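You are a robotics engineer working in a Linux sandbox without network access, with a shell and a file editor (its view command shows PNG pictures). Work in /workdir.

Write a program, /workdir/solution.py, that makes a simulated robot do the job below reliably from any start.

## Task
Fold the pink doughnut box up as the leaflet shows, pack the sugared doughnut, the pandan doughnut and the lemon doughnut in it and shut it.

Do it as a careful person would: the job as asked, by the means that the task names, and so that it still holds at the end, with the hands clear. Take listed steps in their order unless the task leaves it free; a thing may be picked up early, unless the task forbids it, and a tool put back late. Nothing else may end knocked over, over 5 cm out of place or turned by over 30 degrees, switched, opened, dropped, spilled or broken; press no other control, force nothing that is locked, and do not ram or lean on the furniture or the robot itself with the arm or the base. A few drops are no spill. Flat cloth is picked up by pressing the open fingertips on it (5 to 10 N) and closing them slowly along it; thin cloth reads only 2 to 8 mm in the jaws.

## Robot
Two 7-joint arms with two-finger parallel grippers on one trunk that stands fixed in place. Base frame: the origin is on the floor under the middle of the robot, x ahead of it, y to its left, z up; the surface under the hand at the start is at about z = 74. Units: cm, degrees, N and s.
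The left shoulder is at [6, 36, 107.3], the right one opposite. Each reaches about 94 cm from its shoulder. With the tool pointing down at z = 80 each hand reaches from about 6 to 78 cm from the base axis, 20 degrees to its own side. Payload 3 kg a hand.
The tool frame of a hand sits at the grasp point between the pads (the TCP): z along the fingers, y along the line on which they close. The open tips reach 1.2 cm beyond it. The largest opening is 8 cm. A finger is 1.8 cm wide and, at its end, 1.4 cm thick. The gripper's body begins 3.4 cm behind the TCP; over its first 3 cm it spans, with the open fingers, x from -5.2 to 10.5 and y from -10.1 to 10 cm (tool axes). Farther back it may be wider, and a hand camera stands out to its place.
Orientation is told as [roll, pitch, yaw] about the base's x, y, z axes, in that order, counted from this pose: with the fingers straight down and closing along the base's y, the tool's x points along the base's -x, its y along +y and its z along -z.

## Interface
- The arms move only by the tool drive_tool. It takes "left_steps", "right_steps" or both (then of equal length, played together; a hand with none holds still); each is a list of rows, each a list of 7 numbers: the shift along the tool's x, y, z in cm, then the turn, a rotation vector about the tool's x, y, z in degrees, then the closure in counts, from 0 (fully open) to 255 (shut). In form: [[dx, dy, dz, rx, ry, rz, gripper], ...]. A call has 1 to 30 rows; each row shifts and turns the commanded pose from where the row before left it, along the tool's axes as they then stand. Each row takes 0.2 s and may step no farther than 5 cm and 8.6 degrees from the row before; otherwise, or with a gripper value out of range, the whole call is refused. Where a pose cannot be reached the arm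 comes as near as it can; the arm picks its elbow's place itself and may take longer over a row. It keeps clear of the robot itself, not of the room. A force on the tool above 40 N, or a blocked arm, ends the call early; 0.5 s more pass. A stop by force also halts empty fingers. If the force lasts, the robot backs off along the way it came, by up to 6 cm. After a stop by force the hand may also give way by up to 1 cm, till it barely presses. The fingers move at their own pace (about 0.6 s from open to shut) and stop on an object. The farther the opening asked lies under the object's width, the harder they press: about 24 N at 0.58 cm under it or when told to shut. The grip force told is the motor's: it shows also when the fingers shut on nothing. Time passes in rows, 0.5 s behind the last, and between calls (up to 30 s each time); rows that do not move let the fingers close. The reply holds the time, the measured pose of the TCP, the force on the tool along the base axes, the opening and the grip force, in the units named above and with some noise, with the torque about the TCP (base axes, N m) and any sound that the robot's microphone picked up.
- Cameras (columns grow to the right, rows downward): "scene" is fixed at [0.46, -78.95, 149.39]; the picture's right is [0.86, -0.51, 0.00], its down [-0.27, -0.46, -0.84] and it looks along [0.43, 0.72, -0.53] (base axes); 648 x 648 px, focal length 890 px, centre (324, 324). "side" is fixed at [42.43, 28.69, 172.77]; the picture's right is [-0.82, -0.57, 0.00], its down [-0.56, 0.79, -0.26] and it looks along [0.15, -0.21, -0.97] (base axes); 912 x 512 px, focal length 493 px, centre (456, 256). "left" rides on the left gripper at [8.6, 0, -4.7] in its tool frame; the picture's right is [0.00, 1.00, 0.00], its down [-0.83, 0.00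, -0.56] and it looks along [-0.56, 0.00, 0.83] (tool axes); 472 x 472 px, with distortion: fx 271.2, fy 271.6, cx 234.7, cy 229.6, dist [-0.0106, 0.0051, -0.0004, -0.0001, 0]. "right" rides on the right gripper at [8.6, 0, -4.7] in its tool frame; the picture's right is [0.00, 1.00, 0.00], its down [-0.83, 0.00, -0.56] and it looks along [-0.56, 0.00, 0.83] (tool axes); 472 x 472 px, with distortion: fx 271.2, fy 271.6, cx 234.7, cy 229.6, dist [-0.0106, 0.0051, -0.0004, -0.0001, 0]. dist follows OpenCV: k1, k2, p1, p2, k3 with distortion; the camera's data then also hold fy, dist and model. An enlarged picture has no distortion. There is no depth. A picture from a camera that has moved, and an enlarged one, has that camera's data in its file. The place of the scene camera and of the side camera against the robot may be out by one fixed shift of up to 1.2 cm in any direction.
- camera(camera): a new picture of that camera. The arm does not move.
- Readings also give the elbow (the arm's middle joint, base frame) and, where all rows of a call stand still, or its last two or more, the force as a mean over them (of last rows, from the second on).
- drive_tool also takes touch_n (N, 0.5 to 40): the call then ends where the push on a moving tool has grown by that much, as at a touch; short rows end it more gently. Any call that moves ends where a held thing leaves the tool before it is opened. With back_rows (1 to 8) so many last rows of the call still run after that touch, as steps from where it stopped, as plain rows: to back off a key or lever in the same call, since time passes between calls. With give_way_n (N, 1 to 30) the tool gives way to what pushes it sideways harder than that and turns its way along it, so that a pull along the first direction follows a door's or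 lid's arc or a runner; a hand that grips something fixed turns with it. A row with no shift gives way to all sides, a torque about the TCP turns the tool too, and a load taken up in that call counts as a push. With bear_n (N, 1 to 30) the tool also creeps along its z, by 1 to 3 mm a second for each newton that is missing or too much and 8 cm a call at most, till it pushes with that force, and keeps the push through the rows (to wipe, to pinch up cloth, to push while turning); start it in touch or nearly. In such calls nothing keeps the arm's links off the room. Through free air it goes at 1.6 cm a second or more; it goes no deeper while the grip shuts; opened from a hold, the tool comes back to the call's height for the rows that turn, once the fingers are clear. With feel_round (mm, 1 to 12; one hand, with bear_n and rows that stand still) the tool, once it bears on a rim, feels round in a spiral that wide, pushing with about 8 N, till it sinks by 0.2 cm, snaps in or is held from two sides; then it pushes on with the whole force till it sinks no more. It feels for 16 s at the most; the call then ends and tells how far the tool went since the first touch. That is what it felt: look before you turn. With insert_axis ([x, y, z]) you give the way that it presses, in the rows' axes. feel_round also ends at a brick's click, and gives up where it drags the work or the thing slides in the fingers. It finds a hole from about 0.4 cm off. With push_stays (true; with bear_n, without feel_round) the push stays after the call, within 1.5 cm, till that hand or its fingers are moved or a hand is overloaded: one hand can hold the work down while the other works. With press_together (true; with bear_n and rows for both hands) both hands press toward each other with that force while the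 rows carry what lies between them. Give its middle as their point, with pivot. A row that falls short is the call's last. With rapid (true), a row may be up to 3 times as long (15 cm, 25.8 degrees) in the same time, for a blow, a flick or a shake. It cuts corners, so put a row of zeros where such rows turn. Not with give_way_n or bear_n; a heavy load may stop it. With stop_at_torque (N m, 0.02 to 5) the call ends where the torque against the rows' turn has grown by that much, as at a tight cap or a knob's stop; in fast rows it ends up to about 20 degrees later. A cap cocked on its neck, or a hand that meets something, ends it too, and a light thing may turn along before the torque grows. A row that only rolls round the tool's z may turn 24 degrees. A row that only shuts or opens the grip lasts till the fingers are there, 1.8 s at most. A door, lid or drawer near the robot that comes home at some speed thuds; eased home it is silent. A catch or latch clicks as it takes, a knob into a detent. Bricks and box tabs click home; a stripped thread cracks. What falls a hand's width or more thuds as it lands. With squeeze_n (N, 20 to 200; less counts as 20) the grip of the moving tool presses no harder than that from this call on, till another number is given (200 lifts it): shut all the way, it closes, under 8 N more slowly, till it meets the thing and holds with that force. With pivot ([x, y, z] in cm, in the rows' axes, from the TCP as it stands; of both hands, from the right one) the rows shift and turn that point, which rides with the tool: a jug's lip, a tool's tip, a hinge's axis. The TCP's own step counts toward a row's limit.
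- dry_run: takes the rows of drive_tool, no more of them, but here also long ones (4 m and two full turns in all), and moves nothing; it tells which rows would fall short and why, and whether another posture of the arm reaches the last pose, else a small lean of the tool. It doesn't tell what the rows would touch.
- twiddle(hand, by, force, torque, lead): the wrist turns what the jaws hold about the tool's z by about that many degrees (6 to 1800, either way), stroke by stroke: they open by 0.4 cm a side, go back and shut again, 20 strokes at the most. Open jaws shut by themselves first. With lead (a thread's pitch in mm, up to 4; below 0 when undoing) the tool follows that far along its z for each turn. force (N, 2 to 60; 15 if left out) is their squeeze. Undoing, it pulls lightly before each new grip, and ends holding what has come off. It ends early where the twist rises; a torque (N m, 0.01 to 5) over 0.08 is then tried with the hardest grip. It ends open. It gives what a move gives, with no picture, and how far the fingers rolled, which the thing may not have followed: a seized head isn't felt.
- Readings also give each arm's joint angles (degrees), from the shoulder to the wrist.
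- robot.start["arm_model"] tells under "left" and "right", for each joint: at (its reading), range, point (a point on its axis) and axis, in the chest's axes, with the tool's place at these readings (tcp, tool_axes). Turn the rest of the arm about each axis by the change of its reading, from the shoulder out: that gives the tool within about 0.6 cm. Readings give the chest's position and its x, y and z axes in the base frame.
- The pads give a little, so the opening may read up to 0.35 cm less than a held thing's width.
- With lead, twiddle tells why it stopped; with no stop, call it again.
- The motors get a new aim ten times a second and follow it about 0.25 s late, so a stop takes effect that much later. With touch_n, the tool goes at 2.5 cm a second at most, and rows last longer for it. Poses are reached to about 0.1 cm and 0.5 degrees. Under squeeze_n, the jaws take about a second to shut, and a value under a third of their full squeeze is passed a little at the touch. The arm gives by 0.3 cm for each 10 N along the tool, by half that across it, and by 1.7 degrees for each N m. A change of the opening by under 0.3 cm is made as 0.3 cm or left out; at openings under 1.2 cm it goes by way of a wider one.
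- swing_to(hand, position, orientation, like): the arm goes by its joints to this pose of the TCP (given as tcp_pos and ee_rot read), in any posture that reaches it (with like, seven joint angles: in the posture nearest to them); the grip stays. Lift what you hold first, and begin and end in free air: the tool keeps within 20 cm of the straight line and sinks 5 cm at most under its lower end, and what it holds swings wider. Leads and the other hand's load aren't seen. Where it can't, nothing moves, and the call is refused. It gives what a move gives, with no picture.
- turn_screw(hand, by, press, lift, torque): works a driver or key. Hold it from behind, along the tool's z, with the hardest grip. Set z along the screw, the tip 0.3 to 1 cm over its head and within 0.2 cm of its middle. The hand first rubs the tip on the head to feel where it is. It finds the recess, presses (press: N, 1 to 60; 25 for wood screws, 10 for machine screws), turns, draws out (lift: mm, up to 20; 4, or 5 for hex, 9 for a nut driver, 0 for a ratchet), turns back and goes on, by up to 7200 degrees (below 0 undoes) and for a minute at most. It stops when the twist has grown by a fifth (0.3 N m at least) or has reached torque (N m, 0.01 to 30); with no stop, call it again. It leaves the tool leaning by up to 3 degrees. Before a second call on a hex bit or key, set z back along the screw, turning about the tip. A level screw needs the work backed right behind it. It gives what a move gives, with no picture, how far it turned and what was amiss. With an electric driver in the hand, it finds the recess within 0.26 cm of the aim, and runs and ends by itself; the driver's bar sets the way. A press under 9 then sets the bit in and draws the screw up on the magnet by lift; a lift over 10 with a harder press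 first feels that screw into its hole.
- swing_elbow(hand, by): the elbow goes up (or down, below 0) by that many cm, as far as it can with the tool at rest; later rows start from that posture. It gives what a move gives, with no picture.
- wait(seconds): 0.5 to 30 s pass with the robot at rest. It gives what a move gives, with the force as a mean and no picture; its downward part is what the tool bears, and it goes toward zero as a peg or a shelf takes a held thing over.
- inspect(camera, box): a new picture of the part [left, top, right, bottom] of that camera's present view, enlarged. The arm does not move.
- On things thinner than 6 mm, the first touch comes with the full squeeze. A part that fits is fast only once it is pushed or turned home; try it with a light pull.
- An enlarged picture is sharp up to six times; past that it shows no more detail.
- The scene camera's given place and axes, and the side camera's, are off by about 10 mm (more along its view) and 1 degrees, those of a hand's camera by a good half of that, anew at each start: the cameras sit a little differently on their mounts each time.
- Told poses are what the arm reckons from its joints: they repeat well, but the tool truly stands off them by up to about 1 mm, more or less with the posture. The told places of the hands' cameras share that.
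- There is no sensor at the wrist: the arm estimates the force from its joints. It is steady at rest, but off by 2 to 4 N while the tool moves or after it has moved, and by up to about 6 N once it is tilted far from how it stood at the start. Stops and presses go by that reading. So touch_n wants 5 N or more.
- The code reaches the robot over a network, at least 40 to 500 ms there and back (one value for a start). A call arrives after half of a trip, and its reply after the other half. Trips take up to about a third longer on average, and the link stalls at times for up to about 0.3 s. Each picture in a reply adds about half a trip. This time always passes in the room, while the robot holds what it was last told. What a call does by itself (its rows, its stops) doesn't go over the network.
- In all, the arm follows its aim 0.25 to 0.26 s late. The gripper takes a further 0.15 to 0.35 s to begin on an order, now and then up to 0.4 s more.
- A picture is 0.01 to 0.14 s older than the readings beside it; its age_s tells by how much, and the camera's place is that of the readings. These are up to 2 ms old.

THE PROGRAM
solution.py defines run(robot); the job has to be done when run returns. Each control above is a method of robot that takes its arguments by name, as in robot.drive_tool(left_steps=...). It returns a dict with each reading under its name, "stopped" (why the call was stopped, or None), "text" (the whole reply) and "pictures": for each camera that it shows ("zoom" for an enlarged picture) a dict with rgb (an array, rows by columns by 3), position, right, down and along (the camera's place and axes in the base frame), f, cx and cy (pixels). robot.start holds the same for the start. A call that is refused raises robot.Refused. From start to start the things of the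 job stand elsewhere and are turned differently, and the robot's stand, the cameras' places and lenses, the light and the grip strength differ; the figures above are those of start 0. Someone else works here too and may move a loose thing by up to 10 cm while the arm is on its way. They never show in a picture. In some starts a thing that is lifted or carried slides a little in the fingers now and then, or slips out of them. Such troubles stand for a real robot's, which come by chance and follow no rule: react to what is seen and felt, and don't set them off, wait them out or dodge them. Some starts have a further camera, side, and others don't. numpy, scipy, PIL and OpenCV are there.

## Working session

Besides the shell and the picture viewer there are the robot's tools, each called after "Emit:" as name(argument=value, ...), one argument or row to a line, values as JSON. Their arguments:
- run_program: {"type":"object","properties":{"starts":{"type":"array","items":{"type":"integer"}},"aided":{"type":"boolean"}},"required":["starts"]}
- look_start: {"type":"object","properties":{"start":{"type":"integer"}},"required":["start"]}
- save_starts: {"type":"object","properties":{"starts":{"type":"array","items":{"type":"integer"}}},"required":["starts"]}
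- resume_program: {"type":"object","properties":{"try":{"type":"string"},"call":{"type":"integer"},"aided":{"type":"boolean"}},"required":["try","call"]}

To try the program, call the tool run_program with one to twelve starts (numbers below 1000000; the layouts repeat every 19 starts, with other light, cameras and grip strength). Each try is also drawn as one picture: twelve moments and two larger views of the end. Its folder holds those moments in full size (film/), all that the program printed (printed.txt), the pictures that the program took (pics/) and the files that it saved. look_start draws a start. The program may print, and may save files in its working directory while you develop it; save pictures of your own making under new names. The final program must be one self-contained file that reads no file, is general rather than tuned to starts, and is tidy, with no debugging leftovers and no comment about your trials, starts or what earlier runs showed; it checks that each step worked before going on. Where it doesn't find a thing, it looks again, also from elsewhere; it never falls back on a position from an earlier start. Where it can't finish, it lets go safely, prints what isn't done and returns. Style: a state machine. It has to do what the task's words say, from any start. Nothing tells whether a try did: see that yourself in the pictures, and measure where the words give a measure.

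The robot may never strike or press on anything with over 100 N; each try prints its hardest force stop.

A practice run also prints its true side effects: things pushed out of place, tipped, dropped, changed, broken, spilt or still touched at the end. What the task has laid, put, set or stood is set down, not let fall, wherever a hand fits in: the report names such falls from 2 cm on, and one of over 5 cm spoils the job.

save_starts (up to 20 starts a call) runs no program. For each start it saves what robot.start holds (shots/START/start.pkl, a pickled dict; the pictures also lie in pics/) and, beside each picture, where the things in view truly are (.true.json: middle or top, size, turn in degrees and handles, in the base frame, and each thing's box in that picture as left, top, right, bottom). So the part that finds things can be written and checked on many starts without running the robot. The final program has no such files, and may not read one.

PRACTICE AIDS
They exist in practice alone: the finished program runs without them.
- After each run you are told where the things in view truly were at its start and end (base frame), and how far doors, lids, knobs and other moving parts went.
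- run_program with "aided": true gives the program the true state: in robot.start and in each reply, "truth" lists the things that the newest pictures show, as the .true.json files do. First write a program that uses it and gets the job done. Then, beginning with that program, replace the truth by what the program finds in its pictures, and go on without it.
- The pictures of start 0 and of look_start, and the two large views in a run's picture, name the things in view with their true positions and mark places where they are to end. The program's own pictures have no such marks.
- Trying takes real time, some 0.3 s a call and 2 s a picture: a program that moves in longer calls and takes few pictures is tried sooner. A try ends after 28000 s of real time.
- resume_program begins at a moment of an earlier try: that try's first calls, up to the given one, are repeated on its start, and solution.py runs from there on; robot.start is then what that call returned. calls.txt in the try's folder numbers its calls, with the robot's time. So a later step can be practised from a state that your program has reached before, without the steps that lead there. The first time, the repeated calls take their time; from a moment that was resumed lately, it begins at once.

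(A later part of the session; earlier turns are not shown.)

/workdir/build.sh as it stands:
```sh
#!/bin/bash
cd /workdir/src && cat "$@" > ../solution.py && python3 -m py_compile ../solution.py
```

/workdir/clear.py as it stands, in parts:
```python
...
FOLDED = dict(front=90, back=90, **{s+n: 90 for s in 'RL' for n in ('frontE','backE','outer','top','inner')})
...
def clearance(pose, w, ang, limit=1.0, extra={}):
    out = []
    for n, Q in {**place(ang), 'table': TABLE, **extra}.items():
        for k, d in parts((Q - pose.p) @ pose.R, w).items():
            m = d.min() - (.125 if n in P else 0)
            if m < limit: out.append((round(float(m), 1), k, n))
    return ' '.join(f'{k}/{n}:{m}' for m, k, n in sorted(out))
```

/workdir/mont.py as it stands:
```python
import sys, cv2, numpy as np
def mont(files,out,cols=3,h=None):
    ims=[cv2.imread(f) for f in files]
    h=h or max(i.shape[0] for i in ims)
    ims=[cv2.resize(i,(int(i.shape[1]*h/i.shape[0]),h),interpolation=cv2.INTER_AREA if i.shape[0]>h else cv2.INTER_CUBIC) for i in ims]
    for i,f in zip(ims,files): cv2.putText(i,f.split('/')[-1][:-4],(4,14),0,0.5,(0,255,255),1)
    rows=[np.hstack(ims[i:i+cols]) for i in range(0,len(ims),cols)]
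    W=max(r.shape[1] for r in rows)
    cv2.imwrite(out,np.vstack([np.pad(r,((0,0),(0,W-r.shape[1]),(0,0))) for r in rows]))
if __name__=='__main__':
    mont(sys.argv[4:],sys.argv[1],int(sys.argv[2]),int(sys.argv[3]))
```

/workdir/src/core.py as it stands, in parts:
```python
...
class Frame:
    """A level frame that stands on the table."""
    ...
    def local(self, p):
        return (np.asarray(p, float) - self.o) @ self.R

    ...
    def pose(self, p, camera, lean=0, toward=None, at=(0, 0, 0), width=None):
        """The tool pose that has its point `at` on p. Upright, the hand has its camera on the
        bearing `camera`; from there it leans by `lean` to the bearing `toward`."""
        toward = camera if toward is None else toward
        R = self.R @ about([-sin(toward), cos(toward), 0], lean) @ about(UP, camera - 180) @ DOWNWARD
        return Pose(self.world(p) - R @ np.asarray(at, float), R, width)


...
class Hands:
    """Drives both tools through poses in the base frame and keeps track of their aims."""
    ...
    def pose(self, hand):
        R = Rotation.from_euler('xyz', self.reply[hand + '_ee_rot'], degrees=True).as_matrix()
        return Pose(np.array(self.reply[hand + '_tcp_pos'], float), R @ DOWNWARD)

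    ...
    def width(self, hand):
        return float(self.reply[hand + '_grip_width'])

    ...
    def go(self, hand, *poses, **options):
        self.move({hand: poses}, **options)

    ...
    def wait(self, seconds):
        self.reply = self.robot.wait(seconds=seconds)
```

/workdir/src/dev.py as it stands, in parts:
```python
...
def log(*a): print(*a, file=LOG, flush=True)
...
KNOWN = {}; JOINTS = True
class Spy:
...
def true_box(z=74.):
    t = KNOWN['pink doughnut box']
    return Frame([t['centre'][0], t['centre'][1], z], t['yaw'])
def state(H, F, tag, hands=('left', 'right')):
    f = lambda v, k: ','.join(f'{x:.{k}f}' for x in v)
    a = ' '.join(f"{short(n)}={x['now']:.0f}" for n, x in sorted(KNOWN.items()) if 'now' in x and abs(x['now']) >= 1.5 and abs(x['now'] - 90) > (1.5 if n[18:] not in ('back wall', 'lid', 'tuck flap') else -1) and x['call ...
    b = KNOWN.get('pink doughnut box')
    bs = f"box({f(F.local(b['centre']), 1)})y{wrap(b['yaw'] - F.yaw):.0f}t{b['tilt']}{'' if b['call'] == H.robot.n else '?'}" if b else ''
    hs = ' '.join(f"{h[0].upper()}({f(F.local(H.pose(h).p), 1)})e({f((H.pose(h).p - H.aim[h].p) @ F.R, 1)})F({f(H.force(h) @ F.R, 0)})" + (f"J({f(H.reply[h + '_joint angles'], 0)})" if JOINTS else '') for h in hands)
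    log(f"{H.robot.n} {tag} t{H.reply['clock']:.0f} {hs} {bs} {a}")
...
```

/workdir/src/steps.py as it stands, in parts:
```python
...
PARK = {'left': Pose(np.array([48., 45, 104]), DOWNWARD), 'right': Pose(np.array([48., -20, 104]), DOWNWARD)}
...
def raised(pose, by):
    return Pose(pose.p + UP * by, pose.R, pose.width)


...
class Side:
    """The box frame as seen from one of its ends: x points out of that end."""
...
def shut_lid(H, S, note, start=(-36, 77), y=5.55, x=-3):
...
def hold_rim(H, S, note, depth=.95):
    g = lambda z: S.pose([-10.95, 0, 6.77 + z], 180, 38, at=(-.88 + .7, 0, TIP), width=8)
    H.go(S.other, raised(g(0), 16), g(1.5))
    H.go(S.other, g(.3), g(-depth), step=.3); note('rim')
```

Emit:
run_program(
  starts=[5,13],
  aided=true,
)

```text
start 5: the program ran to its end; ended at 487 s after 284 calls; force stops 0; side effects: none; picture: runs/058_start5/film.png
truly, at the start (base frame, cm): pink doughnut box middle [43.1, 25.9, 74.1], turned -90.0 degrees; sugared doughnut middle [41.5, -21.7, 76.3], turned -46.0 degrees; pink doughnut box inside top [43.5, 25.9, 74.3], turned -90.0 degrees; pandan doughnut middle [47.8, -15.5, 76.3], turned -46.0 degrees; lemon doughnut middle [54.1, -9.4, 76.3], turned -46.0 degrees; pink doughnut box front wall middle [34.2, 25.8, 74.1], turned to 0.0 degrees (shut 90.0, open 0.0); pink doughnut box back wall middle [52.0, 25.9, 74.1], turned to -0.0 degrees (shut 90.0, open 0.0); pink doughnut box left outer wall middle [43.0, 40.0, 74.1], turned to -0.0 degrees (shut 90.0, open 0.0); serving board middle [47.8, -15.5, 74.6], turned -46.0 degrees; pink doughnut box left front ear middle [34.3, 38.8, 74.1], turned to -0.0 degrees (shut 90.0, open 0.0); pink doughnut box left back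 ear middle [51.8, 38.9, 74.1], turned to 0.0 degrees (shut 90.0, open 0.0); pink doughnut box left wall top middle [43.0, 43.5, 74.1], turned to 0.0 degrees (shut 90.0, open 0.0); pink doughnut box right outer wall middle [43.2, 11.8, 74.1], turned to -0.0 degrees (shut 90.0, open 0.0); pink doughnut box left inner wall middle [43.0, 47.1, 74.1], turned to 0.0 degrees (shut 90.0, open 0.0); pink doughnut box right front ear middle [34.4, 12.8, 74.1], turned to -0.0 degrees (shut 90.0, open 0.0); pink doughnut box lid middle [60.7, 25.9, 74.1], turned to -0.0 degrees (shut 90.0, open 0.0)
truly, at the end (base frame, cm): pink doughnut box middle [43.1, 25.9, 74.1], turned -90.0 degrees; sugared doughnut middle [41.3, -21.5, 76.3], turned -46.0 degrees; pink doughnut box inside top [43.5, 25.9, 74.3], turned -90.0 degrees; pandan doughnut middle [47.4, -15.2, 76.3], turned -47.0 degrees; lemon doughnut middle [53.9, -9.1, 76.3], turned -55.0 degrees; serving board middle [47.8, -15.5, 74.6], turned -46.0 degrees; pink doughnut box right inner wall middle [43.2, 4.6, 74.1], turned to 0.0 degrees (shut 90.0, open 0.0); pink doughnut box right wall top middle [43.2, 8.2, 74.1], turned to 0.0 degrees (shut 90.0, open 0.0); pink doughnut box right back ear middle [51.9, 12.9, 74.1], turned to 0.0 degrees (shut 90.0, open 0.0); pink doughnut box right outer wall middle [43.2, 11.8, 74.1], turned to -0.0 degrees (shut 90.0, open 0.0); pink doughnut box right lid wing middle [60.8, 13.8, 74.1], turned to 0.0 degrees (shut 90.0, open 0.0); pink doughnut box left wall top middle [43.0, 43.5, 74.1], turned to 0.0 degrees (shut 90.0, open 0.0); pink doughnut box left inner wall middle [43.0, 47.1, 74.1], turned to 0.0 degrees (shut 90.0, open 0.0); pink doughnut box left outer wall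 middle [43.0, 40.0, 74.1], turned to -0.0 degrees (shut 90.0, open 0.0); pink doughnut box left back ear middle [51.8, 38.9, 74.1], turned to 0.0 degrees (shut 90.0, open 0.0); pink doughnut box right front ear middle [34.4, 12.8, 74.1], turned to -0.0 degrees (shut 90.0, open 0.0)
truly, parts that move: pink doughnut box front wall turns from 90 (shut) to 0 (open) degrees: 0 at the start, 0 to 0 on the way, 0 at the end; pink doughnut box back wall turns from 90 (shut) to 0 (open) degrees: -0 at the start, -0 to -0 on the way, -0 at the end; pink doughnut box left outer wall turns from 90 (shut) to 0 (open) degrees: -0 at the start, -0 to -0 on the way, -0 at the end; pink doughnut box left front ear turns from 90 (shut) to 0 (open) degrees: -0 at the start, -0 to -0 on the way, -0 at the end; pink doughnut box left back ear turns from 90 (shut) to 0 (open) degrees: 0 at the start, 0 to 0 on the way, 0 at the end; pink doughnut box left wall top turns from 90 (shut) to 0 (open) degrees: 0 at the start, 0 to 0 on the way, 0 at the end; pink doughnut box right outer wall turns from 90 (shut) to 0 (open) degrees: -0 at the start, -0 to -0 on the way, -0 at the end; pink doughnut box left inner wall turns from 90 (shut) to 0 (open) degrees: 0 at the start, 0 to 0 on the way, 0 at the end

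start 13: the program ran to its end; ended at 390 s after 288 calls; force stops 0; side effects: none; picture: runs/058_start13/film.png
truly, at the start (base frame, cm): pink doughnut box middle [43.2, 23.1, 74.1], turned -99.0 degrees; sugared doughnut middle [35.0, -21.2, 76.3], turned -118.0 degrees; pink doughnut box inside top [43.6, 23.0, 74.3], turned -99.0 degrees; pandan doughnut middle [42.8, -25.2, 76.3], turned -118.0 degrees; lemon doughnut middle [50.6, -29.3, 76.3], turned -118.0 degrees; pink doughnut box left lid wing middle [62.6, 32.2, 74.1], turned to 0.0 degrees (shut 90.0, open 0.0); pink doughnut box lid middle [60.7, 20.2, 74.1], turned to -0.0 degrees (shut 90.0, open 0.0); pink doughnut box left back ear middle [54.0, 34.5, 74.1], turned to 0.0 degrees (shut 90.0, open 0.0); pink doughnut box back wall middle [52.0, 21.6, 74.1], turned to -0.0 degrees (shut 90.0, open 0.0); pink doughnut box tuck flap middle [68.9, 18.9, 74.1], turned to -0.0 degrees (shut 90.0, open 0.0); pink doughnut box left outer wall middle [45.5, 37.0, 74.1], turned to -0.0 degrees (shut 90.0, open 0.0); pink doughnut box left wall top middle [46.1, 40.5, 74.1], turned to 0.0 degrees (shut 90.0, open 0.0); pink doughnut box right lid wing middle [58.7, 8.3, 74.1], turned to 0.0 degrees (shut 90.0, open 0.0); pink doughnut box left inner wall middle [46.7, 44.0, 74.1], turned to 0.0 degrees (shut 90.0, open 0.0); pink doughnut box right back ear middle [49.8, 8.8, 74.1], turned to 0.0 degrees (shut 90.0, open 0.0); leaflet middle [87.6, 21.4, 87.3], turned -89.0 degrees
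truly, at the end (base frame, cm): pink doughnut box middle [43.2, 23.1, 74.1], turned -99.0 degrees; sugared doughnut middle [35.4, -21.1, 76.3], turned -119.0 degrees; pink doughnut box inside top [43.6, 23.0, 74.3], turned -99.0 degrees; pandan doughnut middle [42.7, -25.4, 76.3], turned -116.0 degrees; lemon doughnut middle [50.9, -29.1, 76.3], turned -120.0 degrees; serving board middle [42.8, -25.2, 74.6], turned -118.0 degrees; yellow t-shirt middle [72.0, -47.1, 77.6], its own corners (two of the hem, then the upper outer ends) [[80.0, -47.2, 74.2], [72.8, -48.2, 74.2], [67.3, -37.9, 74.1], [77.5, -55.5, 74.1]], the middle of its top edge [63.7, -45.8, 74.5], 19% lying open; pink doughnut box left inner wall middle [46.7, 44.0, 74.1], turned to 0.0 degrees (shut 90.0, open 0.0); pink doughnut box left wall top middle [46.1, 40.5, 74.1], turned to 0.0 degrees (shut 90.0, open 0.0); pink doughnut box left outer wall middle [45.5, 37.0, 74.1], turned to -0.0 degrees (shut 90.0, open 0.0); pink doughnut box left back ear middle [54.0, 34.5, 74.1], turned to 0.0 degrees (shut 90.0, open 0.0); pink doughnut box left front ear middle [36.7, 37.3, 74.1], turned to -0.0 degrees (shut 90.0, open 0.0); pink doughnut box right inner wall middle [39.8, 2.1, 74.1], turned to 0.0 degrees (shut 90.0, open 0.0); pink doughnut box left lid wing middle [62.6, 32.2, 74.1], turned to 0.0 degrees (shut 90.0, open 0.0); pink doughnut box back wall middle [52.0, 21.6, 74.1], turned to -0.0 degrees (shut 90.0, open 0.0); pink doughnut box right wall top middle [40.4, 5.6, 74.1], turned to 0.0 degrees (shut 90.0, open 0.0)
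truly, parts that move: pink doughnut box left lid wing turns from 90 (shut) to 0 (open) degrees: 0 at the start, 0 to 0 on the way, 0 at the end; pink doughnut box lid turns from 90 (shut) to 0 (open) degrees: -0 at the start, -0 to -0 on the way, -0 at the end; pink doughnut box left back ear turns from 90 (shut) to 0 (open) degrees: 0 at the start, 0 to 0 on the way, 0 at the end; pink doughnut box back wall turns from 90 (shut) to 0 (open) degrees: -0 at the start, -0 to -0 on the way, -0 at the end; pink doughnut box tuck flap turns from 90 (shut) to 0 (open) degrees: -0 at the start, -0 to -0 on the way, -0 at the end; pink doughnut box left outer wall turns from 90 (shut) to 0 (open) degrees: -0 at the start, -0 to -0 on the way, -0 at the end; pink doughnut box left wall top turns from 90 (shut) to 0 (open) degrees: 0 at the start, 0 to 0 on the way, 0 at the end; pink doughnut box right lid wing turns from 90 (shut) to 0 (open) degrees: 0 at the start, 0 to 0 on the way, 0 at the end
```

```bash
cd /workdir; paste <(cut -c1-75 runs/058*/log.txt) <(cut -d' ' -f3- runs/059*/log.txt) | column -t -s$'\t'
```

```text
bash: column: command not found
cut: 'runs/059*/log.txt': No such file or directory
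```

```bash
cd /workdir; paste <(cut -c1-3,8-80 runs/058_start5/log.txt) <(cut -d' ' -f3- runs/058_start13/log.txt)
```

```text
sug -90 5.15/1.6 5.15/1.6 up 5.15/1.3 82.5	5.15/1.8 5.12/1.4 up 5.15/2.2 82.6
sug -100 4.59/11.6 5.15/1.4 up 5.18/1.9 82.5	5.18/2.1 5.18/2.0 up 5.18/2.3 82.5
sug -110 5.02/1.9 5.02/1.4 up 4.99/1.7 82.6	5.25/0.1 5.25/0.1 up 5.25/0.0 76.3
sug -120 5.15/1.4 5.15/1.8 up 5.15/1.3 82.6	5.12/0.1 5.18/0.9 up 5.18/1.3 82.5
sug -130 5.08/1.6 5.08/2.0 up 5.08/1.3 82.6	5.08/1.8 5.05/1.4 up 5.08/1.8 82.5
sug -140 5.27/0.0 5.27/0.0 up 5.27/0.1 76.3	5.25/0.0 5.25/0.1 up 5.25/0.0 76.3
sug -150 5.08/1.5 5.12/2.5 up 5.08/1.9 82.6	4.98/1.4 4.98/1.4 up 4.98/1.3 82.6
sug -80 5.08/2.5 5.12/3.4 up 5.08/1.7 82.5	5.02/1.8 5.02/1.4 up 5.02/1.4 82.6
sug -70 4.99/2.5 5.27/0.1 up 5.27/0.1 76.3	5.15/1.9 5.15/1.9 up 5.15/0.6 82.6
sug -60 5.08/1.7 5.08/1.2 up 5.08/1.7 82.6	5.21/2.2 5.18/1.6 up 5.18/1.8 82.6
sug -50 5.08/1.5 5.08/1.8 up 5.12/2.1 82.5	5.12/1.5 5.08/1.1 up 5.12/1.9 82.6
sug -40 5.02/2.0 5.05/2.1 up 5.02/1.8 82.5	5.15/1.7 5.12/0.8 up 5.15/2.4 82.6
pan-90 5.15/1.9 5.15/2.0 up 5.18/1.2 82.6	5.15/2.0 5.18/2.1 up 5.15/0.8 82.5
pan-100 5.33/1.8 5.33/1.6 up 5.33/1.6 82.6	5.31/1.1 5.31/2.3 up 5.31/1.3 82.6
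pan-110 5.33/0.0 5.24/0.7 4.96/1.9 4.96/1.4 up 4.96/0.4 82.5	5.31/0.1 5.25/1.2 5.25/1.4 up 5.25/0.8 82.5
pan-120 5.18/2.1 5.15/1.0 up 5.15/2.2 82.6	5.41/0.1 5.05/1.6 5.05/1.2 up 5.05/0.8 82.5
pan-130 5.15/1.3 5.15/1.8 up 5.15/1.3 82.6	5.15/1.0 5.15/1.2 up 5.15/1.4 82.5
pan-140 5.3/1.0 5.3/0.8 up 5.3/0.7 82.6	5.35/0.0 5.31/0.1 5.12/1.0 5.15/1.9 up 5.15/2.2 82.6
pan-150 5.3/0.9 5.3/0.2 up 5.3/0.8 82.6	5.28/1.6 5.28/1.4 up 5.28/0.9 82.6
pan-80 5.33/1.1 5.33/0.4 up 5.33/0.5 82.6	5.35/1.3 5.35/1.3 up 5.35/0.9 82.6
pan-70 5.33/0.0 5.24/0.0 4.96/2.3 4.96/1.9 up 4.96/1.9 82.6	5.35/0.1 5.21/0.0 5.12/1.7 5.12/1.2 up 5.12/1.2 82.5
pan-60 5.3/0.6 5.12/1.5 5.12/0.8 up 5.15/1.5 82.5	5.28/0.0 5.21/0.6 5.15/1.4 5.15/1.2 up 5.15/0.7 82.6
pan-50 5.15/2.0 5.15/1.7 up 5.15/2.0 82.5	5.15/1.8 5.15/0.9 up 5.15/1.5 82.6
pan-40 5.36/0.0 5.05/2.2 5.33/0.2 up 5.33/0.0 76.3	5.35/0.0 5.05/1.1 5.35/0.1 up 5.35/0.1 76.3
lem90 4.96/1.8 4.96/1.7 up 4.96/1.5 82.7	4.95/1.6 4.95/1.9 up 4.95/2.1 82.5
lem100 5.05/2.9 5.02/1.3 up 5.02/1.8 82.6	5.02/1.8 5.02/1.7 up 5.02/2.0 82.6
lem110 4.93/1.1 4.96/2.6 up 4.93/2.1 82.5	5.02/1.4 5.02/1.0 up 5.02/1.7 82.5
lem120 4.53/16.0 4.99/2.5 up 5.02/1.0 81.7	5.08/2.8 5.02/1.5 up 5.02/0.8 82.5
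lem130 4.84/1.8 4.84/2.1 up 4.84/2.2 82.5	4.95/1.3 4.95/1.1 up 4.98/2.0 82.5
lem140 5.02/2.2 5.02/2.0 up 5.02/1.9 82.5	5.02/1.6 5.02/1.9 up 5.02/2.4 82.5
lem150 4.93/0.9 4.93/1.3 up 4.93/1.1 82.5	4.88/2.2 4.88/2.1 up 4.85/2.1 82.6
lem80 4.99/1.0 5.05/2.6 up 5.05/2.0 82.5	5.02/1.5 5.02/1.2 up 5.02/3.0 82.6
lem70 4.31/8.4 4.65/17.8 up 5.02/1.8 82.5	5.02/1.5 5.05/1.6 up 5.05/1.6 82.5
lem60 4.8/2.5 4.8/1.9 up 4.8/2.4 82.6	4.98/1.4 4.98/1.5 up 4.98/1.6 82.6
lem50 4.43/1.6 5.02/1.1 up 5.02/1.1 82.4	5.02/1.7 5.02/1.8 up 5.02/1.0 82.6
lem40 4.9/2.1 4.9/2.0 up 4.9/1.8 82.6	4.88/2.3 4.88/1.9 up 4.88/1.5 82.5
```

```bash
cd /workdir; cat > /tmp/t2.py <<'EOF'
import sys; sys.path.insert(0,'/workdir')
exec(open('/workdir/src/core.py').read())
from clear import *
B=Frame([0,0,0],0)
for L in (-36,-28):
  ang=dict(FOLDED,lid=L,tuck=77,Rwing=92,Lwing=92)
  for (x,y,cam,lean) in [(0,2.0,-90,0),(0,2.0,-90,10),(0,2.0,-90,15),(4.3,-1.3,-90,0),(4.3,-1.3,-90,10),(4.3,-1.3,-75,0),(0,-1.3,-90,0),(4.3,2,-90,10)]:
    for z in (3.7,):
        print(L,x,y,cam,lean,z,clearance(B.pose([x,y,z],cam,lean),5.9,ang,1.2), '| z12', clearance(B.pose([x,y-np.tan(np.radians(lean))*8,12],cam,lean),5.3,ang,1.2))
EOF
python3 /tmp/t2.py
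```

```text
-36 0 2.0 -90 0 3.7 body/Lwing:-0.8 body/Rwing:-0.8 black/lid:-0.3 body/Linner:0.3 body/Ltop:0.3 body/Rinner:0.3 body/Rtop:0.3 body/Louter:0.6 body/Router:0.6 wrist/tuck:0.6 body/LbackE:0.7 body/RbackE:0.7 | z12 body/Lwing:0.8 body/Rwing:0.8 black/tuck:0.9
-36 0 2.0 -90 10 3.7 body/Linner:-0.1 body/Rinner:-0.1 body/Rtop:-0.1 body/Ltop:-0.0 body/Lwing:-0.0 body/Rwing:-0.0 body/Louter:0.5 body/Router:0.5 black/lid:0.8 body/LbackE:1.0 body/RbackE:1.0 cam/front:1.0 | z12 
-36 0 2.0 -90 15 3.7 body/Linner:-0.2 body/Ltop:-0.2 body/Rinner:-0.2 body/Rtop:-0.2 body/Louter:0.5 body/Lwing:0.5 body/Router:0.5 body/Rwing:0.5 cam/front:1.0 body/LbackE:1.1 body/LfrontE:1.1 body/RbackE:1.1 body/RfrontE:1.1 | z12 
-36 4.3 -1.3 -90 0 3.7 finger/Rinner:0.2 finger/Rtop:0.2 body/Rinner:0.3 body/Router:0.3 body/Rtop:0.3 finger/RfrontE:0.5 body/RfrontE:0.7 finger/Router:0.8 | z12 
-36 4.3 -1.3 -90 10 3.7 body/Rinner:-0.1 body/Router:-0.0 body/Rtop:-0.0 finger/Rinner:0.2 finger/Rtop:0.2 body/RfrontE:0.3 finger/RfrontE:0.5 finger/Router:0.8 | z12 
-36 4.3 -1.3 -75 0 3.7 finger/Rtop:0.1 finger/Rinner:0.2 body/Rinner:0.3 body/Router:0.3 body/Rtop:0.3 body/front:0.4 body/Rwing:0.5 body/RbackE:0.8 finger/Router:0.8 finger/RfrontE:1.0 body/RfrontE:1.2 | z12 
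-36 0 -1.3 -90 0 3.7 body/Linner:0.3 body/Ltop:0.3 body/Rinner:0.3 body/Rtop:0.3 body/Louter:0.6 body/Router:0.6 body/LfrontE:0.8 body/RfrontE:0.8 | z12 
-36 4.3 2 -90 10 3.7 body/Rinner:-0.1 body/Router:-0.1 body/Rtop:-0.1 body/Rwing:-0.0 finger/Rinner:0.2 finger/Rtop:0.2 finger/RbackE:0.5 black/lid:0.8 finger/Router:0.8 body/RbackE:0.9 cam/front:1.0 | z12 
-28 0 2.0 -90 0 3.7 wrist/tuck:-1.3 body/Lwing:-0.8 body/Rwing:-0.8 black/lid:-0.5 body/Linner:0.3 body/Ltop:0.3 body/Rinner:0.3 body/Rtop:0.3 body/Louter:0.6 body/Router:0.6 body/LbackE:0.7 body/RbackE:0.7 | z12 black/tuck:-0.9 body/Lwing:-0.1 body/Rwing:-0.1 body/tuck:1.1
-28 0 2.0 -90 10 3.7 body/Lwing:-0.6 body/Rwing:-0.6 body/Linner:-0.1 body/Rinner:-0.1 body/Rtop:-0.1 body/Ltop:-0.0 black/lid:0.5 body/Louter:0.5 body/Router:0.5 body/LbackE:1.0 body/RbackE:1.0 cam/front:1.0 | z12 
-28 0 2.0 -90 15 3.7 body/Linner:-0.2 body/Ltop:-0.2 body/Rinner:-0.2 body/Rtop:-0.2 body/Lwing:-0.0 body/Rwing:-0.0 body/Louter:0.5 body/Router:0.5 cam/front:1.0 black/lid:1.1 body/LbackE:1.1 body/LfrontE:1.1 body/RbackE:1.1 body/RfrontE:1.1 | z12 
-28 4.3 -1.3 -90 0 3.7 finger/Rinner:0.2 finger/Rtop:0.2 body/Rinner:0.3 body/Router:0.3 body/Rtop:0.3 finger/RfrontE:0.5 body/RfrontE:0.7 finger/Router:0.8 body/Rwing:1.1 | z12 
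-28 4.3 -1.3 -90 10 3.7 body/Rinner:-0.1 body/Router:-0.0 body/Rtop:-0.0 finger/Rinner:0.2 finger/Rtop:0.2 body/RfrontE:0.3 finger/RfrontE:0.5 finger/Router:0.8 | z12 
-28 4.3 -1.3 -75 0 3.7 body/Rwing:-0.4 finger/Rtop:0.1 finger/Rinner:0.2 body/Rinner:0.3 body/Router:0.3 body/Rtop:0.3 body/front:0.4 body/RbackE:0.8 finger/Router:0.8 finger/RfrontE:1.0 body/RfrontE:1.2 | z12 
-28 0 -1.3 -90 0 3.7 body/Linner:0.3 body/Ltop:0.3 body/Rinner:0.3 body/Rtop:0.3 body/Louter:0.6 body/Router:0.6 body/LfrontE:0.8 body/RfrontE:0.8 body/Lwing:1.1 body/Rwing:1.1 | z12 
-28 4.3 2 -90 10 3.7 body/Rwing:-0.6 body/Rinner:-0.1 body/Router:-0.1 body/Rtop:-0.1 finger/Rinner:0.2 finger/Rtop:0.2 black/lid:0.5 finger/RbackE:0.5 finger/Router:0.8 body/RbackE:0.9 cam/front:1.0 | z12 
```

```bash
cd /workdir; cat >> src/steps.py <<'EOF'


PLACES = ((0, 1.6, 3.85, 8), (-4.15, -1.9, 3.7, 0), (4.15, -1.9, 3.7, 0))


def pack(H, box, centre, place, note, hand='right', bearing=-90):
    x, y, z, lean = place
    spot = Frame(centre, box.yaw)
    take = lambda z, w=None: spot.pose([0, 0, z], bearing, lean, width=w)
    put = lambda y, z, w=None: box.pose([x, y, z], -90, lean, width=w)
    H.go(hand, take(14, 7.5), take(5, 7.5)); H.go(hand, take(.8, 7.5), take(.8, 5.8), step=2)
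    for w in (5.25, 5.15, 5.05, 4.95):
        H.go(hand, *[take(.8, w)] * 3); H.wait(.5)
        if H.reply[hand + '_grip_force'] > .7: break
        H.go(hand, take(.8, 5.7))
    note(f"grip {w} {H.width(hand)} {H.reply[hand + '_grip_force']}")
    H.go(hand, take(9), put(min(y, -.5), 11.5), step=2.5); note(f"over {H.width(hand)} {H.reply[hand + '_grip_force']}")
    H.go(hand, put(min(y, -.5), z + 2), put(min(y, .5), z + .5), put(y, z), step=1); note('down')
    H.go(hand, *[put(y, z, 5.8)] * 3); note('open')
    H.go(hand, put(min(y, .5), z + 1), put(min(y, -.5), z + 4), put(min(y, -.5), 14, 7.5), step=2)
EOF
cat > src/exp.py <<'EOF'

def run(robot):
    H = Hands(Spy(robot)); box = true_box()
    note = lambda tag: state(H, box, tag, ['right'])
    for name, place in zip(('lemon', 'pandan', 'sugared'), PLACES):
        pack(H, box, KNOWN[name + ' doughnut']['centre'], place, note)
        H.robot.camera(camera='right'); log(box.local(KNOWN[name + ' doughnut']['centre']), KNOWN[name + ' doughnut']['tilt'])
    note = lambda tag: state(H, box, tag)
    H.go('right', box.pose([0, -4, 28], -90, width=8)); H.robot.camera(camera='right')
    H.go('right', box.pose([22, -2, 30], -90, width=8))
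    box = true_box(); S = Side(box, 'right')
    hold_rim(H, S, note)
    shut_lid(H, S, note)
    H.go('left', raised(H.aim['left'], 10), PARK['left']); note('end')
    robot.camera(camera='scene')
EOF
./build.sh core.py dev.py steps.py exp.py
```

```text
(no output)
```

Emit:
resume_program(
  try="054_start5",
  call=195,
  aided=true,
)

```text
start 5: the program crashed; ended at 855 s after 33 calls; force stops 0; side effects: donut box left side is still touched; donut box left roll is still touched; picture: runs/059_start5/film.png
truly, at the start (base frame, cm): pink doughnut box middle [43.1, 25.9, 74.1], turned -90.0 degrees; sugared doughnut middle [41.5, -21.7, 76.3], turned -46.0 degrees; pink doughnut box inside top [43.5, 25.9, 74.3], turned -90.0 degrees; pandan doughnut middle [47.8, -15.5, 76.3], turned -46.0 degrees; lemon doughnut middle [54.1, -9.4, 76.3], turned -46.0 degrees; pink doughnut box front wall middle [34.2, 25.8, 74.1], turned to 0.0 degrees (shut 90.0, open 0.0); pink doughnut box back wall middle [52.0, 25.9, 74.1], turned to -0.0 degrees (shut 90.0, open 0.0); pink doughnut box left outer wall middle [43.0, 40.0, 74.1], turned to -0.0 degrees (shut 90.0, open 0.0); serving board middle [47.8, -15.5, 74.6], turned -46.0 degrees; pink doughnut box left front ear middle [34.3, 38.8, 74.1], turned to -0.0 degrees (shut 90.0, open 0.0); pink doughnut box left back ear middle [51.8, 38.9, 74.1], turned to 0.0 degrees (shut 90.0, open 0.0); pink doughnut box left wall top middle [43.0, 43.5, 74.1], turned to 0.0 degrees (shut 90.0, open 0.0); pink doughnut box right outer wall middle [43.2, 11.8, 74.1], turned to -0.0 degrees (shut 90.0, open 0.0); pink doughnut box left inner wall middle [43.0, 47.1, 74.1], turned to 0.0 degrees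 (shut 90.0, open 0.0); pink doughnut box right front ear middle [34.4, 12.8, 74.1], turned to -0.0 degrees (shut 90.0, open 0.0); pink doughnut box lid middle [60.7, 25.9, 74.1], turned to -0.0 degrees (shut 90.0, open 0.0)
truly, at the end (base frame, cm): pink doughnut box middle [50.9, 25.1, 74.1], turned -90.0 degrees; sugared doughnut middle [49.0, 20.8, 75.4], turned -45.0 degrees; pink doughnut box inside top [51.3, 25.1, 74.3], turned -90.0 degrees; pandan doughnut middle [48.9, 29.2, 75.4], turned -45.0 degrees; lemon doughnut middle [52.4, 25.0, 75.4], turned -45.0 degrees; pink doughnut box left wall top middle [50.8, 35.5, 80.7], turned to 87.3 degrees (shut 90.0, open 0.0); pink doughnut box left outer wall middle [50.8, 35.9, 77.4], turned to 90.0 degrees (shut 90.0, open 0.0); pink doughnut box left inner wall middle [50.8, 35.2, 77.5], turned to 92.1 degrees (shut 90.0, open 0.0); pink doughnut box left back ear middle [54.0, 35.6, 77.3], turned to 89.6 degrees (shut 90.0, open 0.0); pink doughnut box left lid wing middle [57.9, 34.7, 86.5], turned to 92.9 degrees (shut 90.0, open 0.0); pink doughnut box tuck flap middle [61.3, 25.1, 91.7], turned to 77.1 degrees (shut 90.0, open 0.0); pink doughnut box back wall middle [56.6, 25.1, 77.4], turned to 89.2 degrees (shut 90.0, open 0.0); pink doughnut box front wall middle [45.2, 25.0, 77.4], turned to 90.0 degrees (shut 90.0, open 0.0); pink doughnut box lid middle [59.9, 25.1, 85.1], turned to -35.8 degrees (shut 90.0, open 0.0); pink doughnut box right lid wing middle [58.0, 15.4, 86.5], turned to 90.4 degrees (shut 90.0, open 0.0); pink doughnut box right inner wall middle [50.9, 14.9, 77.5], turned to 96.7 degrees (shut 90.0, open 0.0)
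truly, parts that move: pink doughnut box front wall turns from 90 (shut) to 0 (open) degrees: 0 at the start, 0 to 90 on the way, 90 at the end; pink doughnut box back wall turns from 90 (shut) to 0 (open) degrees: -0 at the start, -0 to 89.2 on the way, 89.2 at the end; pink doughnut box left outer wall turns from 90 (shut) to 0 (open) degrees: -0 at the start, -0 to 90 on the way, 90 at the end; pink doughnut box left front ear turns from 90 (shut) to 0 (open) degrees: -0 at the start, -0 to 89.5 on the way, 89.5 at the end; pink doughnut box left back ear turns from 90 (shut) to 0 (open) degrees: 0 at the start, 0 to 89.6 on the way, 89.6 at the end; pink doughnut box left wall top turns from 90 (shut) to 0 (open) degrees: 0 at the start, 0 to 87.3 on the way, 87.3 at the end; pink doughnut box right outer wall turns from 90 (shut) to 0 (open) degrees: -0 at the start, -0 to 89.6 on the way, 89.6 at the end; pink doughnut box left inner wall turns from 90 (shut) to 0 (open) degrees: 0 at the start, 0 to 92.1 on the way, 92.1 at the end
Traceback (most recent call last):
  File "solution.py", line 519, in run
    shut_lid(H, S, note)
    ~~~~~~~~^^^^^^^^^^^^
  File "solution.py", line 472, in shut_lid
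    H.go(S.hand, raised(straddle(L0, 2)[0], 10), straddle(L0, 1.5)[0]); note('near')
    ~~~~^^^^^^^^^^^^^^^^^^^^^^^^^^^^^^^^^^^^^^^^^^^^^^^^^^^^^^^^^^^^^^
  File "solution.py", line 135, in go
    self.move({hand: poses}, **options)
    ~~~~~~~~~^^^^^^^^^^^^^^^^^^^^^^^^^^
  File "solution.py", line 126, in move
    raise Trouble(stopped or 'a pose is out of reach')
<run_path>.Trouble: a pose is out of reach
```

```bash
cd /workdir; ./lg 230; d=$(ls -d runs/* | tail -1); python3 mont.py /tmp/m.png 3 400 $(ls $d/pics/*right.png | tail -2) $d/pics/*scene.png
```

```text
4 grip 5.25 5.12 1.2 t784 R(34.5,3.3,3.1)e(0.0,0.1,0.0)F(-0,1,-1)J(42,32,-11,130,7,13,26) box(0.0,0.0,0.1)y0t0 Linner=92 Lwing=93 Ltop=87 Rinner=97 Rtop=83 tuck=77
5 over 5.08 1.2 t788 R(0.1,-0.5,11.4)e(0.1,-0.0,-0.1)F(-0,1,-1)J(63,50,-11,77,2,49,55) box(0.0,0.0,0.1)y0t0 back=89 Linner=92 Lwing=93 Ltop=87 lid=-36 Rinner=97 Rtop=83 tuck=77
6 down t791 R(0.1,1.5,3.7)e(0.1,-0.1,-0.1)F(0,-2,-2)J(60,61,-10,70,3,46,54) box(0.0,0.0,0.1)y0t0 back=89 Linner=92 Ltop=87 lid=-36 Rinner=97 Rtop=83
7 open t793 R(0.1,1.5,3.8)e(0.1,-0.1,-0.1)F(0,-2,-2)J(60,60,-10,70,3,46,54) box(0.0,0.0,0.1)y0t0 back=89 Linner=92 Lwing=93 Ltop=87 lid=-36 Rinner=97 Rtop=83
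[0.1 1.5 1.4] 0
13 grip 5.25 5.24 1.7 t805 R(40.7,-3.0,3.1)e(0.1,0.1,0.0)F(-1,0,0)J(42,24,-12,141,19,15,12) box(0.0,0.0,0.1)y0t0 Linner=92 Lwing=93 Ltop=87 lid=-36 Rinner=97 Rtop=83 tuck=77
14 over 5.21 0.9 t810 R(-4.1,-1.9,11.4)e(0.1,0.0,-0.1)F(-0,0,1)J(62,60,-9,58,8,63,53) box(0.0,0.0,0.1)y0t0 back=89 Linner=92 Lwing=93 Ltop=87 lid=-36 Rinner=97 Rtop=83 tuck=77
15 down t813 R(-4.1,-1.9,3.5)e(0.0,-0.0,-0.2)F(0,2,1)J(61,68,-8,54,9,58,53) box(0.0,0.0,0.1)y0t0 back=89 Linner=92 Lwing=93 Ltop=87 lid=-36 Rinner=97 Rtop=83
16 open t815 R(-4.1,-1.9,3.6)e(0.0,-0.0,-0.1)F(0,1,1)J(61,68,-8,54,9,58,53) box(0.0,0.0,0.1)y0t0 back=89 Linner=92 Lwing=93 Ltop=87 lid=-36 Rinner=97 Rtop=83
[-4.1 -2.   1.4] 0
22 grip 5.25 5.27 1.9 t827 R(46.9,-9.3,3.0)e(0.1,0.1,-0.0)F(0,2,2)J(40,18,-12,155,28,8,1) box(0.0,0.0,0.1)y0t0 back=89 Linner=92 Lwing=93 Ltop=87 lid=-36 tuck=77
23 over 5.24 0.7 t833 R(4.2,-1.9,11.4)e(0.1,-0.0,-0.1)F(3,0,-1)J(65,45,-16,86,14,51,45) box(0.0,0.0,0.1)y0t0 back=89 Linner=92 Ltop=87 lid=-36 Rinner=97 Rtop=83 tuck=77
24 down t835 R(4.2,-1.8,3.6)e(0.1,0.1,-0.1)F(-1,0,1)J(64,53,-14,84,15,45,44) box(0.0,0.0,0.1)y0t0 back=89 Linner=92 lid=-36 Rinner=97 Rtop=83
25 open t837 R(4.3,-1.8,3.6)e(0.1,0.1,-0.1)F(-1,0,1)J(64,53,-14,84,15,45,44) box(0.0,0.0,0.1)y0t0 back=89 Linner=92 lid=-36 Rinner=97 Rtop=83
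[ 4.3 -1.9  1.4] 0
32 rim t852 L(-12.0,-0.0,7.3)e(-0.1,-0.0,0.6)F(-3,-6,18)J(21,24,-32,136,66,58,-154) R(22.0,-2.0,29.9)e(0.0,0.0,-0.1)F(-1,1,-0)J(65,8,-24,114,4,58,40) box(0.0,0.0,0.1)y0t0 back=89 Linner=92 Lwing=93 Ltop=87 lid=-36 Rinner=97 Rtop=8
   ! 33 right hand out of reach, approached as far as the arm can: row 9 (row 9: the arm is stretched; short by 2.8 cm and 7.0 degrees)[ WARN:0@0.020] global loadsave.cpp:275 findDecoder imread_('runs/059_start5/pics/*scene.png'): can't open/read file: check file path/integrity
Traceback (most recent call last):
  File "/workdir/mont.py", line 11, in <module>
    mont(sys.argv[4:],sys.argv[1],int(sys.argv[2]),int(sys.argv[3]))
    ~~~~^^^^^^^^^^^^^^^^^^^^^^^^^^^^^^^^^^^^^^^^^^^^^^^^^^^^^^^^^^^^
  File "/workdir/mont.py", line 5, in mont
    ims=[cv2.resize(i,(int(i.shape[1]*h/i.shape[0]),h),interpolation=cv2.INTER_AREA if i.shape[0]>h else cv2.INTER_CUBIC) for i in ims]
                           ^^^^^^^
AttributeError: 'NoneType' object has no attribute 'shape'
```

View /tmp/m.png

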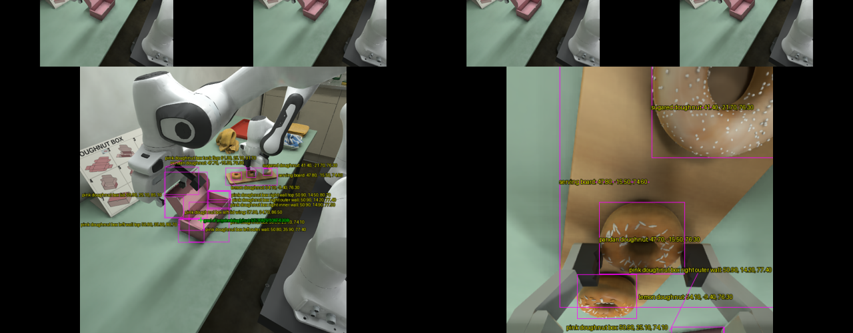

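```bash
cd /workdir; python3 - <<'EOF'
import pickle,numpy as np,pprint
s=pickle.load(open('shots/5/start.pkl','rb'))
print([k for k in s if k!='pictures'])
pprint.pprint(s['arm_model'],width=200,compact=True)
print(s['chest position'], s['chest axes'])
EOF
sed -n 1,400p runs/059_start5/log.txt | grep -o 'R([^)]*)e([^)]*)F([^)]*)J([^)]*)' | head -3
```

```text
['stopped', 'text', 'clock', 'left_tcp_pos', 'left_ee_rot', 'left_wrist_force', 'left_torque', 'left_grip_width', 'left_grip_force', 'left_joint angles', 'left_elbow', 'right_tcp_pos', 'right_ee_rot', 'right_wrist_force', 'right_torque', 'right_grip_width', 'right_grip_force', 'right_joint angles', 'right_elbow', 'chest position', 'chest axes', 'arm_model']
{'left': {'at': [5.15, -31.89, 5.43, 148.94, 3.04, 62.84, 8.17],
          'axis': [[0.0, 0.0, -1.0], [0.0898, 0.996, 0.0], [0.5262, -0.0474, -0.8491], [0.1694, 0.9843, 0.05], [-0.8807, 0.1284, 0.4559], [0.1458, 0.9893, 0.0029], [-0.0011, -0.0028, 1.0]],
          'point': [[6.0, 36.0, 0.0], [6.0, 36.0, 0.0], [-10.63, 37.5, 26.83], [-3.75, 36.09, 31.17], [33.72, 30.16, 20.99], [33.72, 30.16, 20.99], [42.43, 28.91, 10.3]],
          'range': [[-164.0, 164.0], [-99.0, 99.0], [-164.0, 164.0], [6.0, 174.0], [-164.0, 164.0], [-33.0, 179.0], [-209.0, 119.0]],
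          'slides': [False, False, False, False, False, False, False],
          'tcp': [42.44, 28.94, 0.3],
          'tool_axes': [[-1.0, 0.0037, -0.0011], [0.0036, 1.0, 0.0028], [0.0011, 0.0028, -1.0]]},
 'right': {'at': [10.93, 7.02, 4.72, 110.38, -0.65, 62.55, 15.96],
           'axis': [[0.0, 0.0, 1.0], [-0.1895, 0.9819, 0.0], [0.1199, 0.0232, 0.9925], [-0.269, 0.9631, 0.01], [0.8541, 0.2434, -0.4597], [-0.2741, 0.9617, 0.0], [0.0014, 0.0003, -1.0]],
           'point': [[6.0, -36.0, 0.0], [6.0, -36.0, 0.0], [9.79, -35.27, 31.36], [17.67, -33.06, 30.36], [54.14, -22.76, 20.03], [54.14, -22.76, 20.03], [62.62, -20.34, 9.35]],
           'range': [[-164.0, 164.0], [-99.0, 99.0], [-164.0, 164.0], [6.0, 174.0], [-164.0, 164.0], [-33.0, 179.0], [-209.0, 119.0]],
           'slides': [False, False, False, False, False, False, False],
           'tcp': [62.63, -20.34, -0.65],
           'tool_axes': [[-1.0, 0.001, -0.0014], [0.001, 1.0, 0.0003], [0.0014, 0.0003, -1.0]]}}
[0.02, -0.01, 107.29] [[1.0, 0.0, 0.0], [0.0, 1.0, 0.0], [0.0, 0.0, 1.0]]
R(34.5,3.3,3.1)e(0.0,0.1,0.0)F(-0,1,-1)J(42,32,-11,130,7,13,26)
R(0.1,-0.5,11.4)e(0.1,-0.0,-0.1)F(-0,1,-1)J(63,50,-11,77,2,49,55)
R(0.1,1.5,3.7)e(0.1,-0.1,-0.1)F(0,-2,-2)J(60,61,-10,70,3,46,54)
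```

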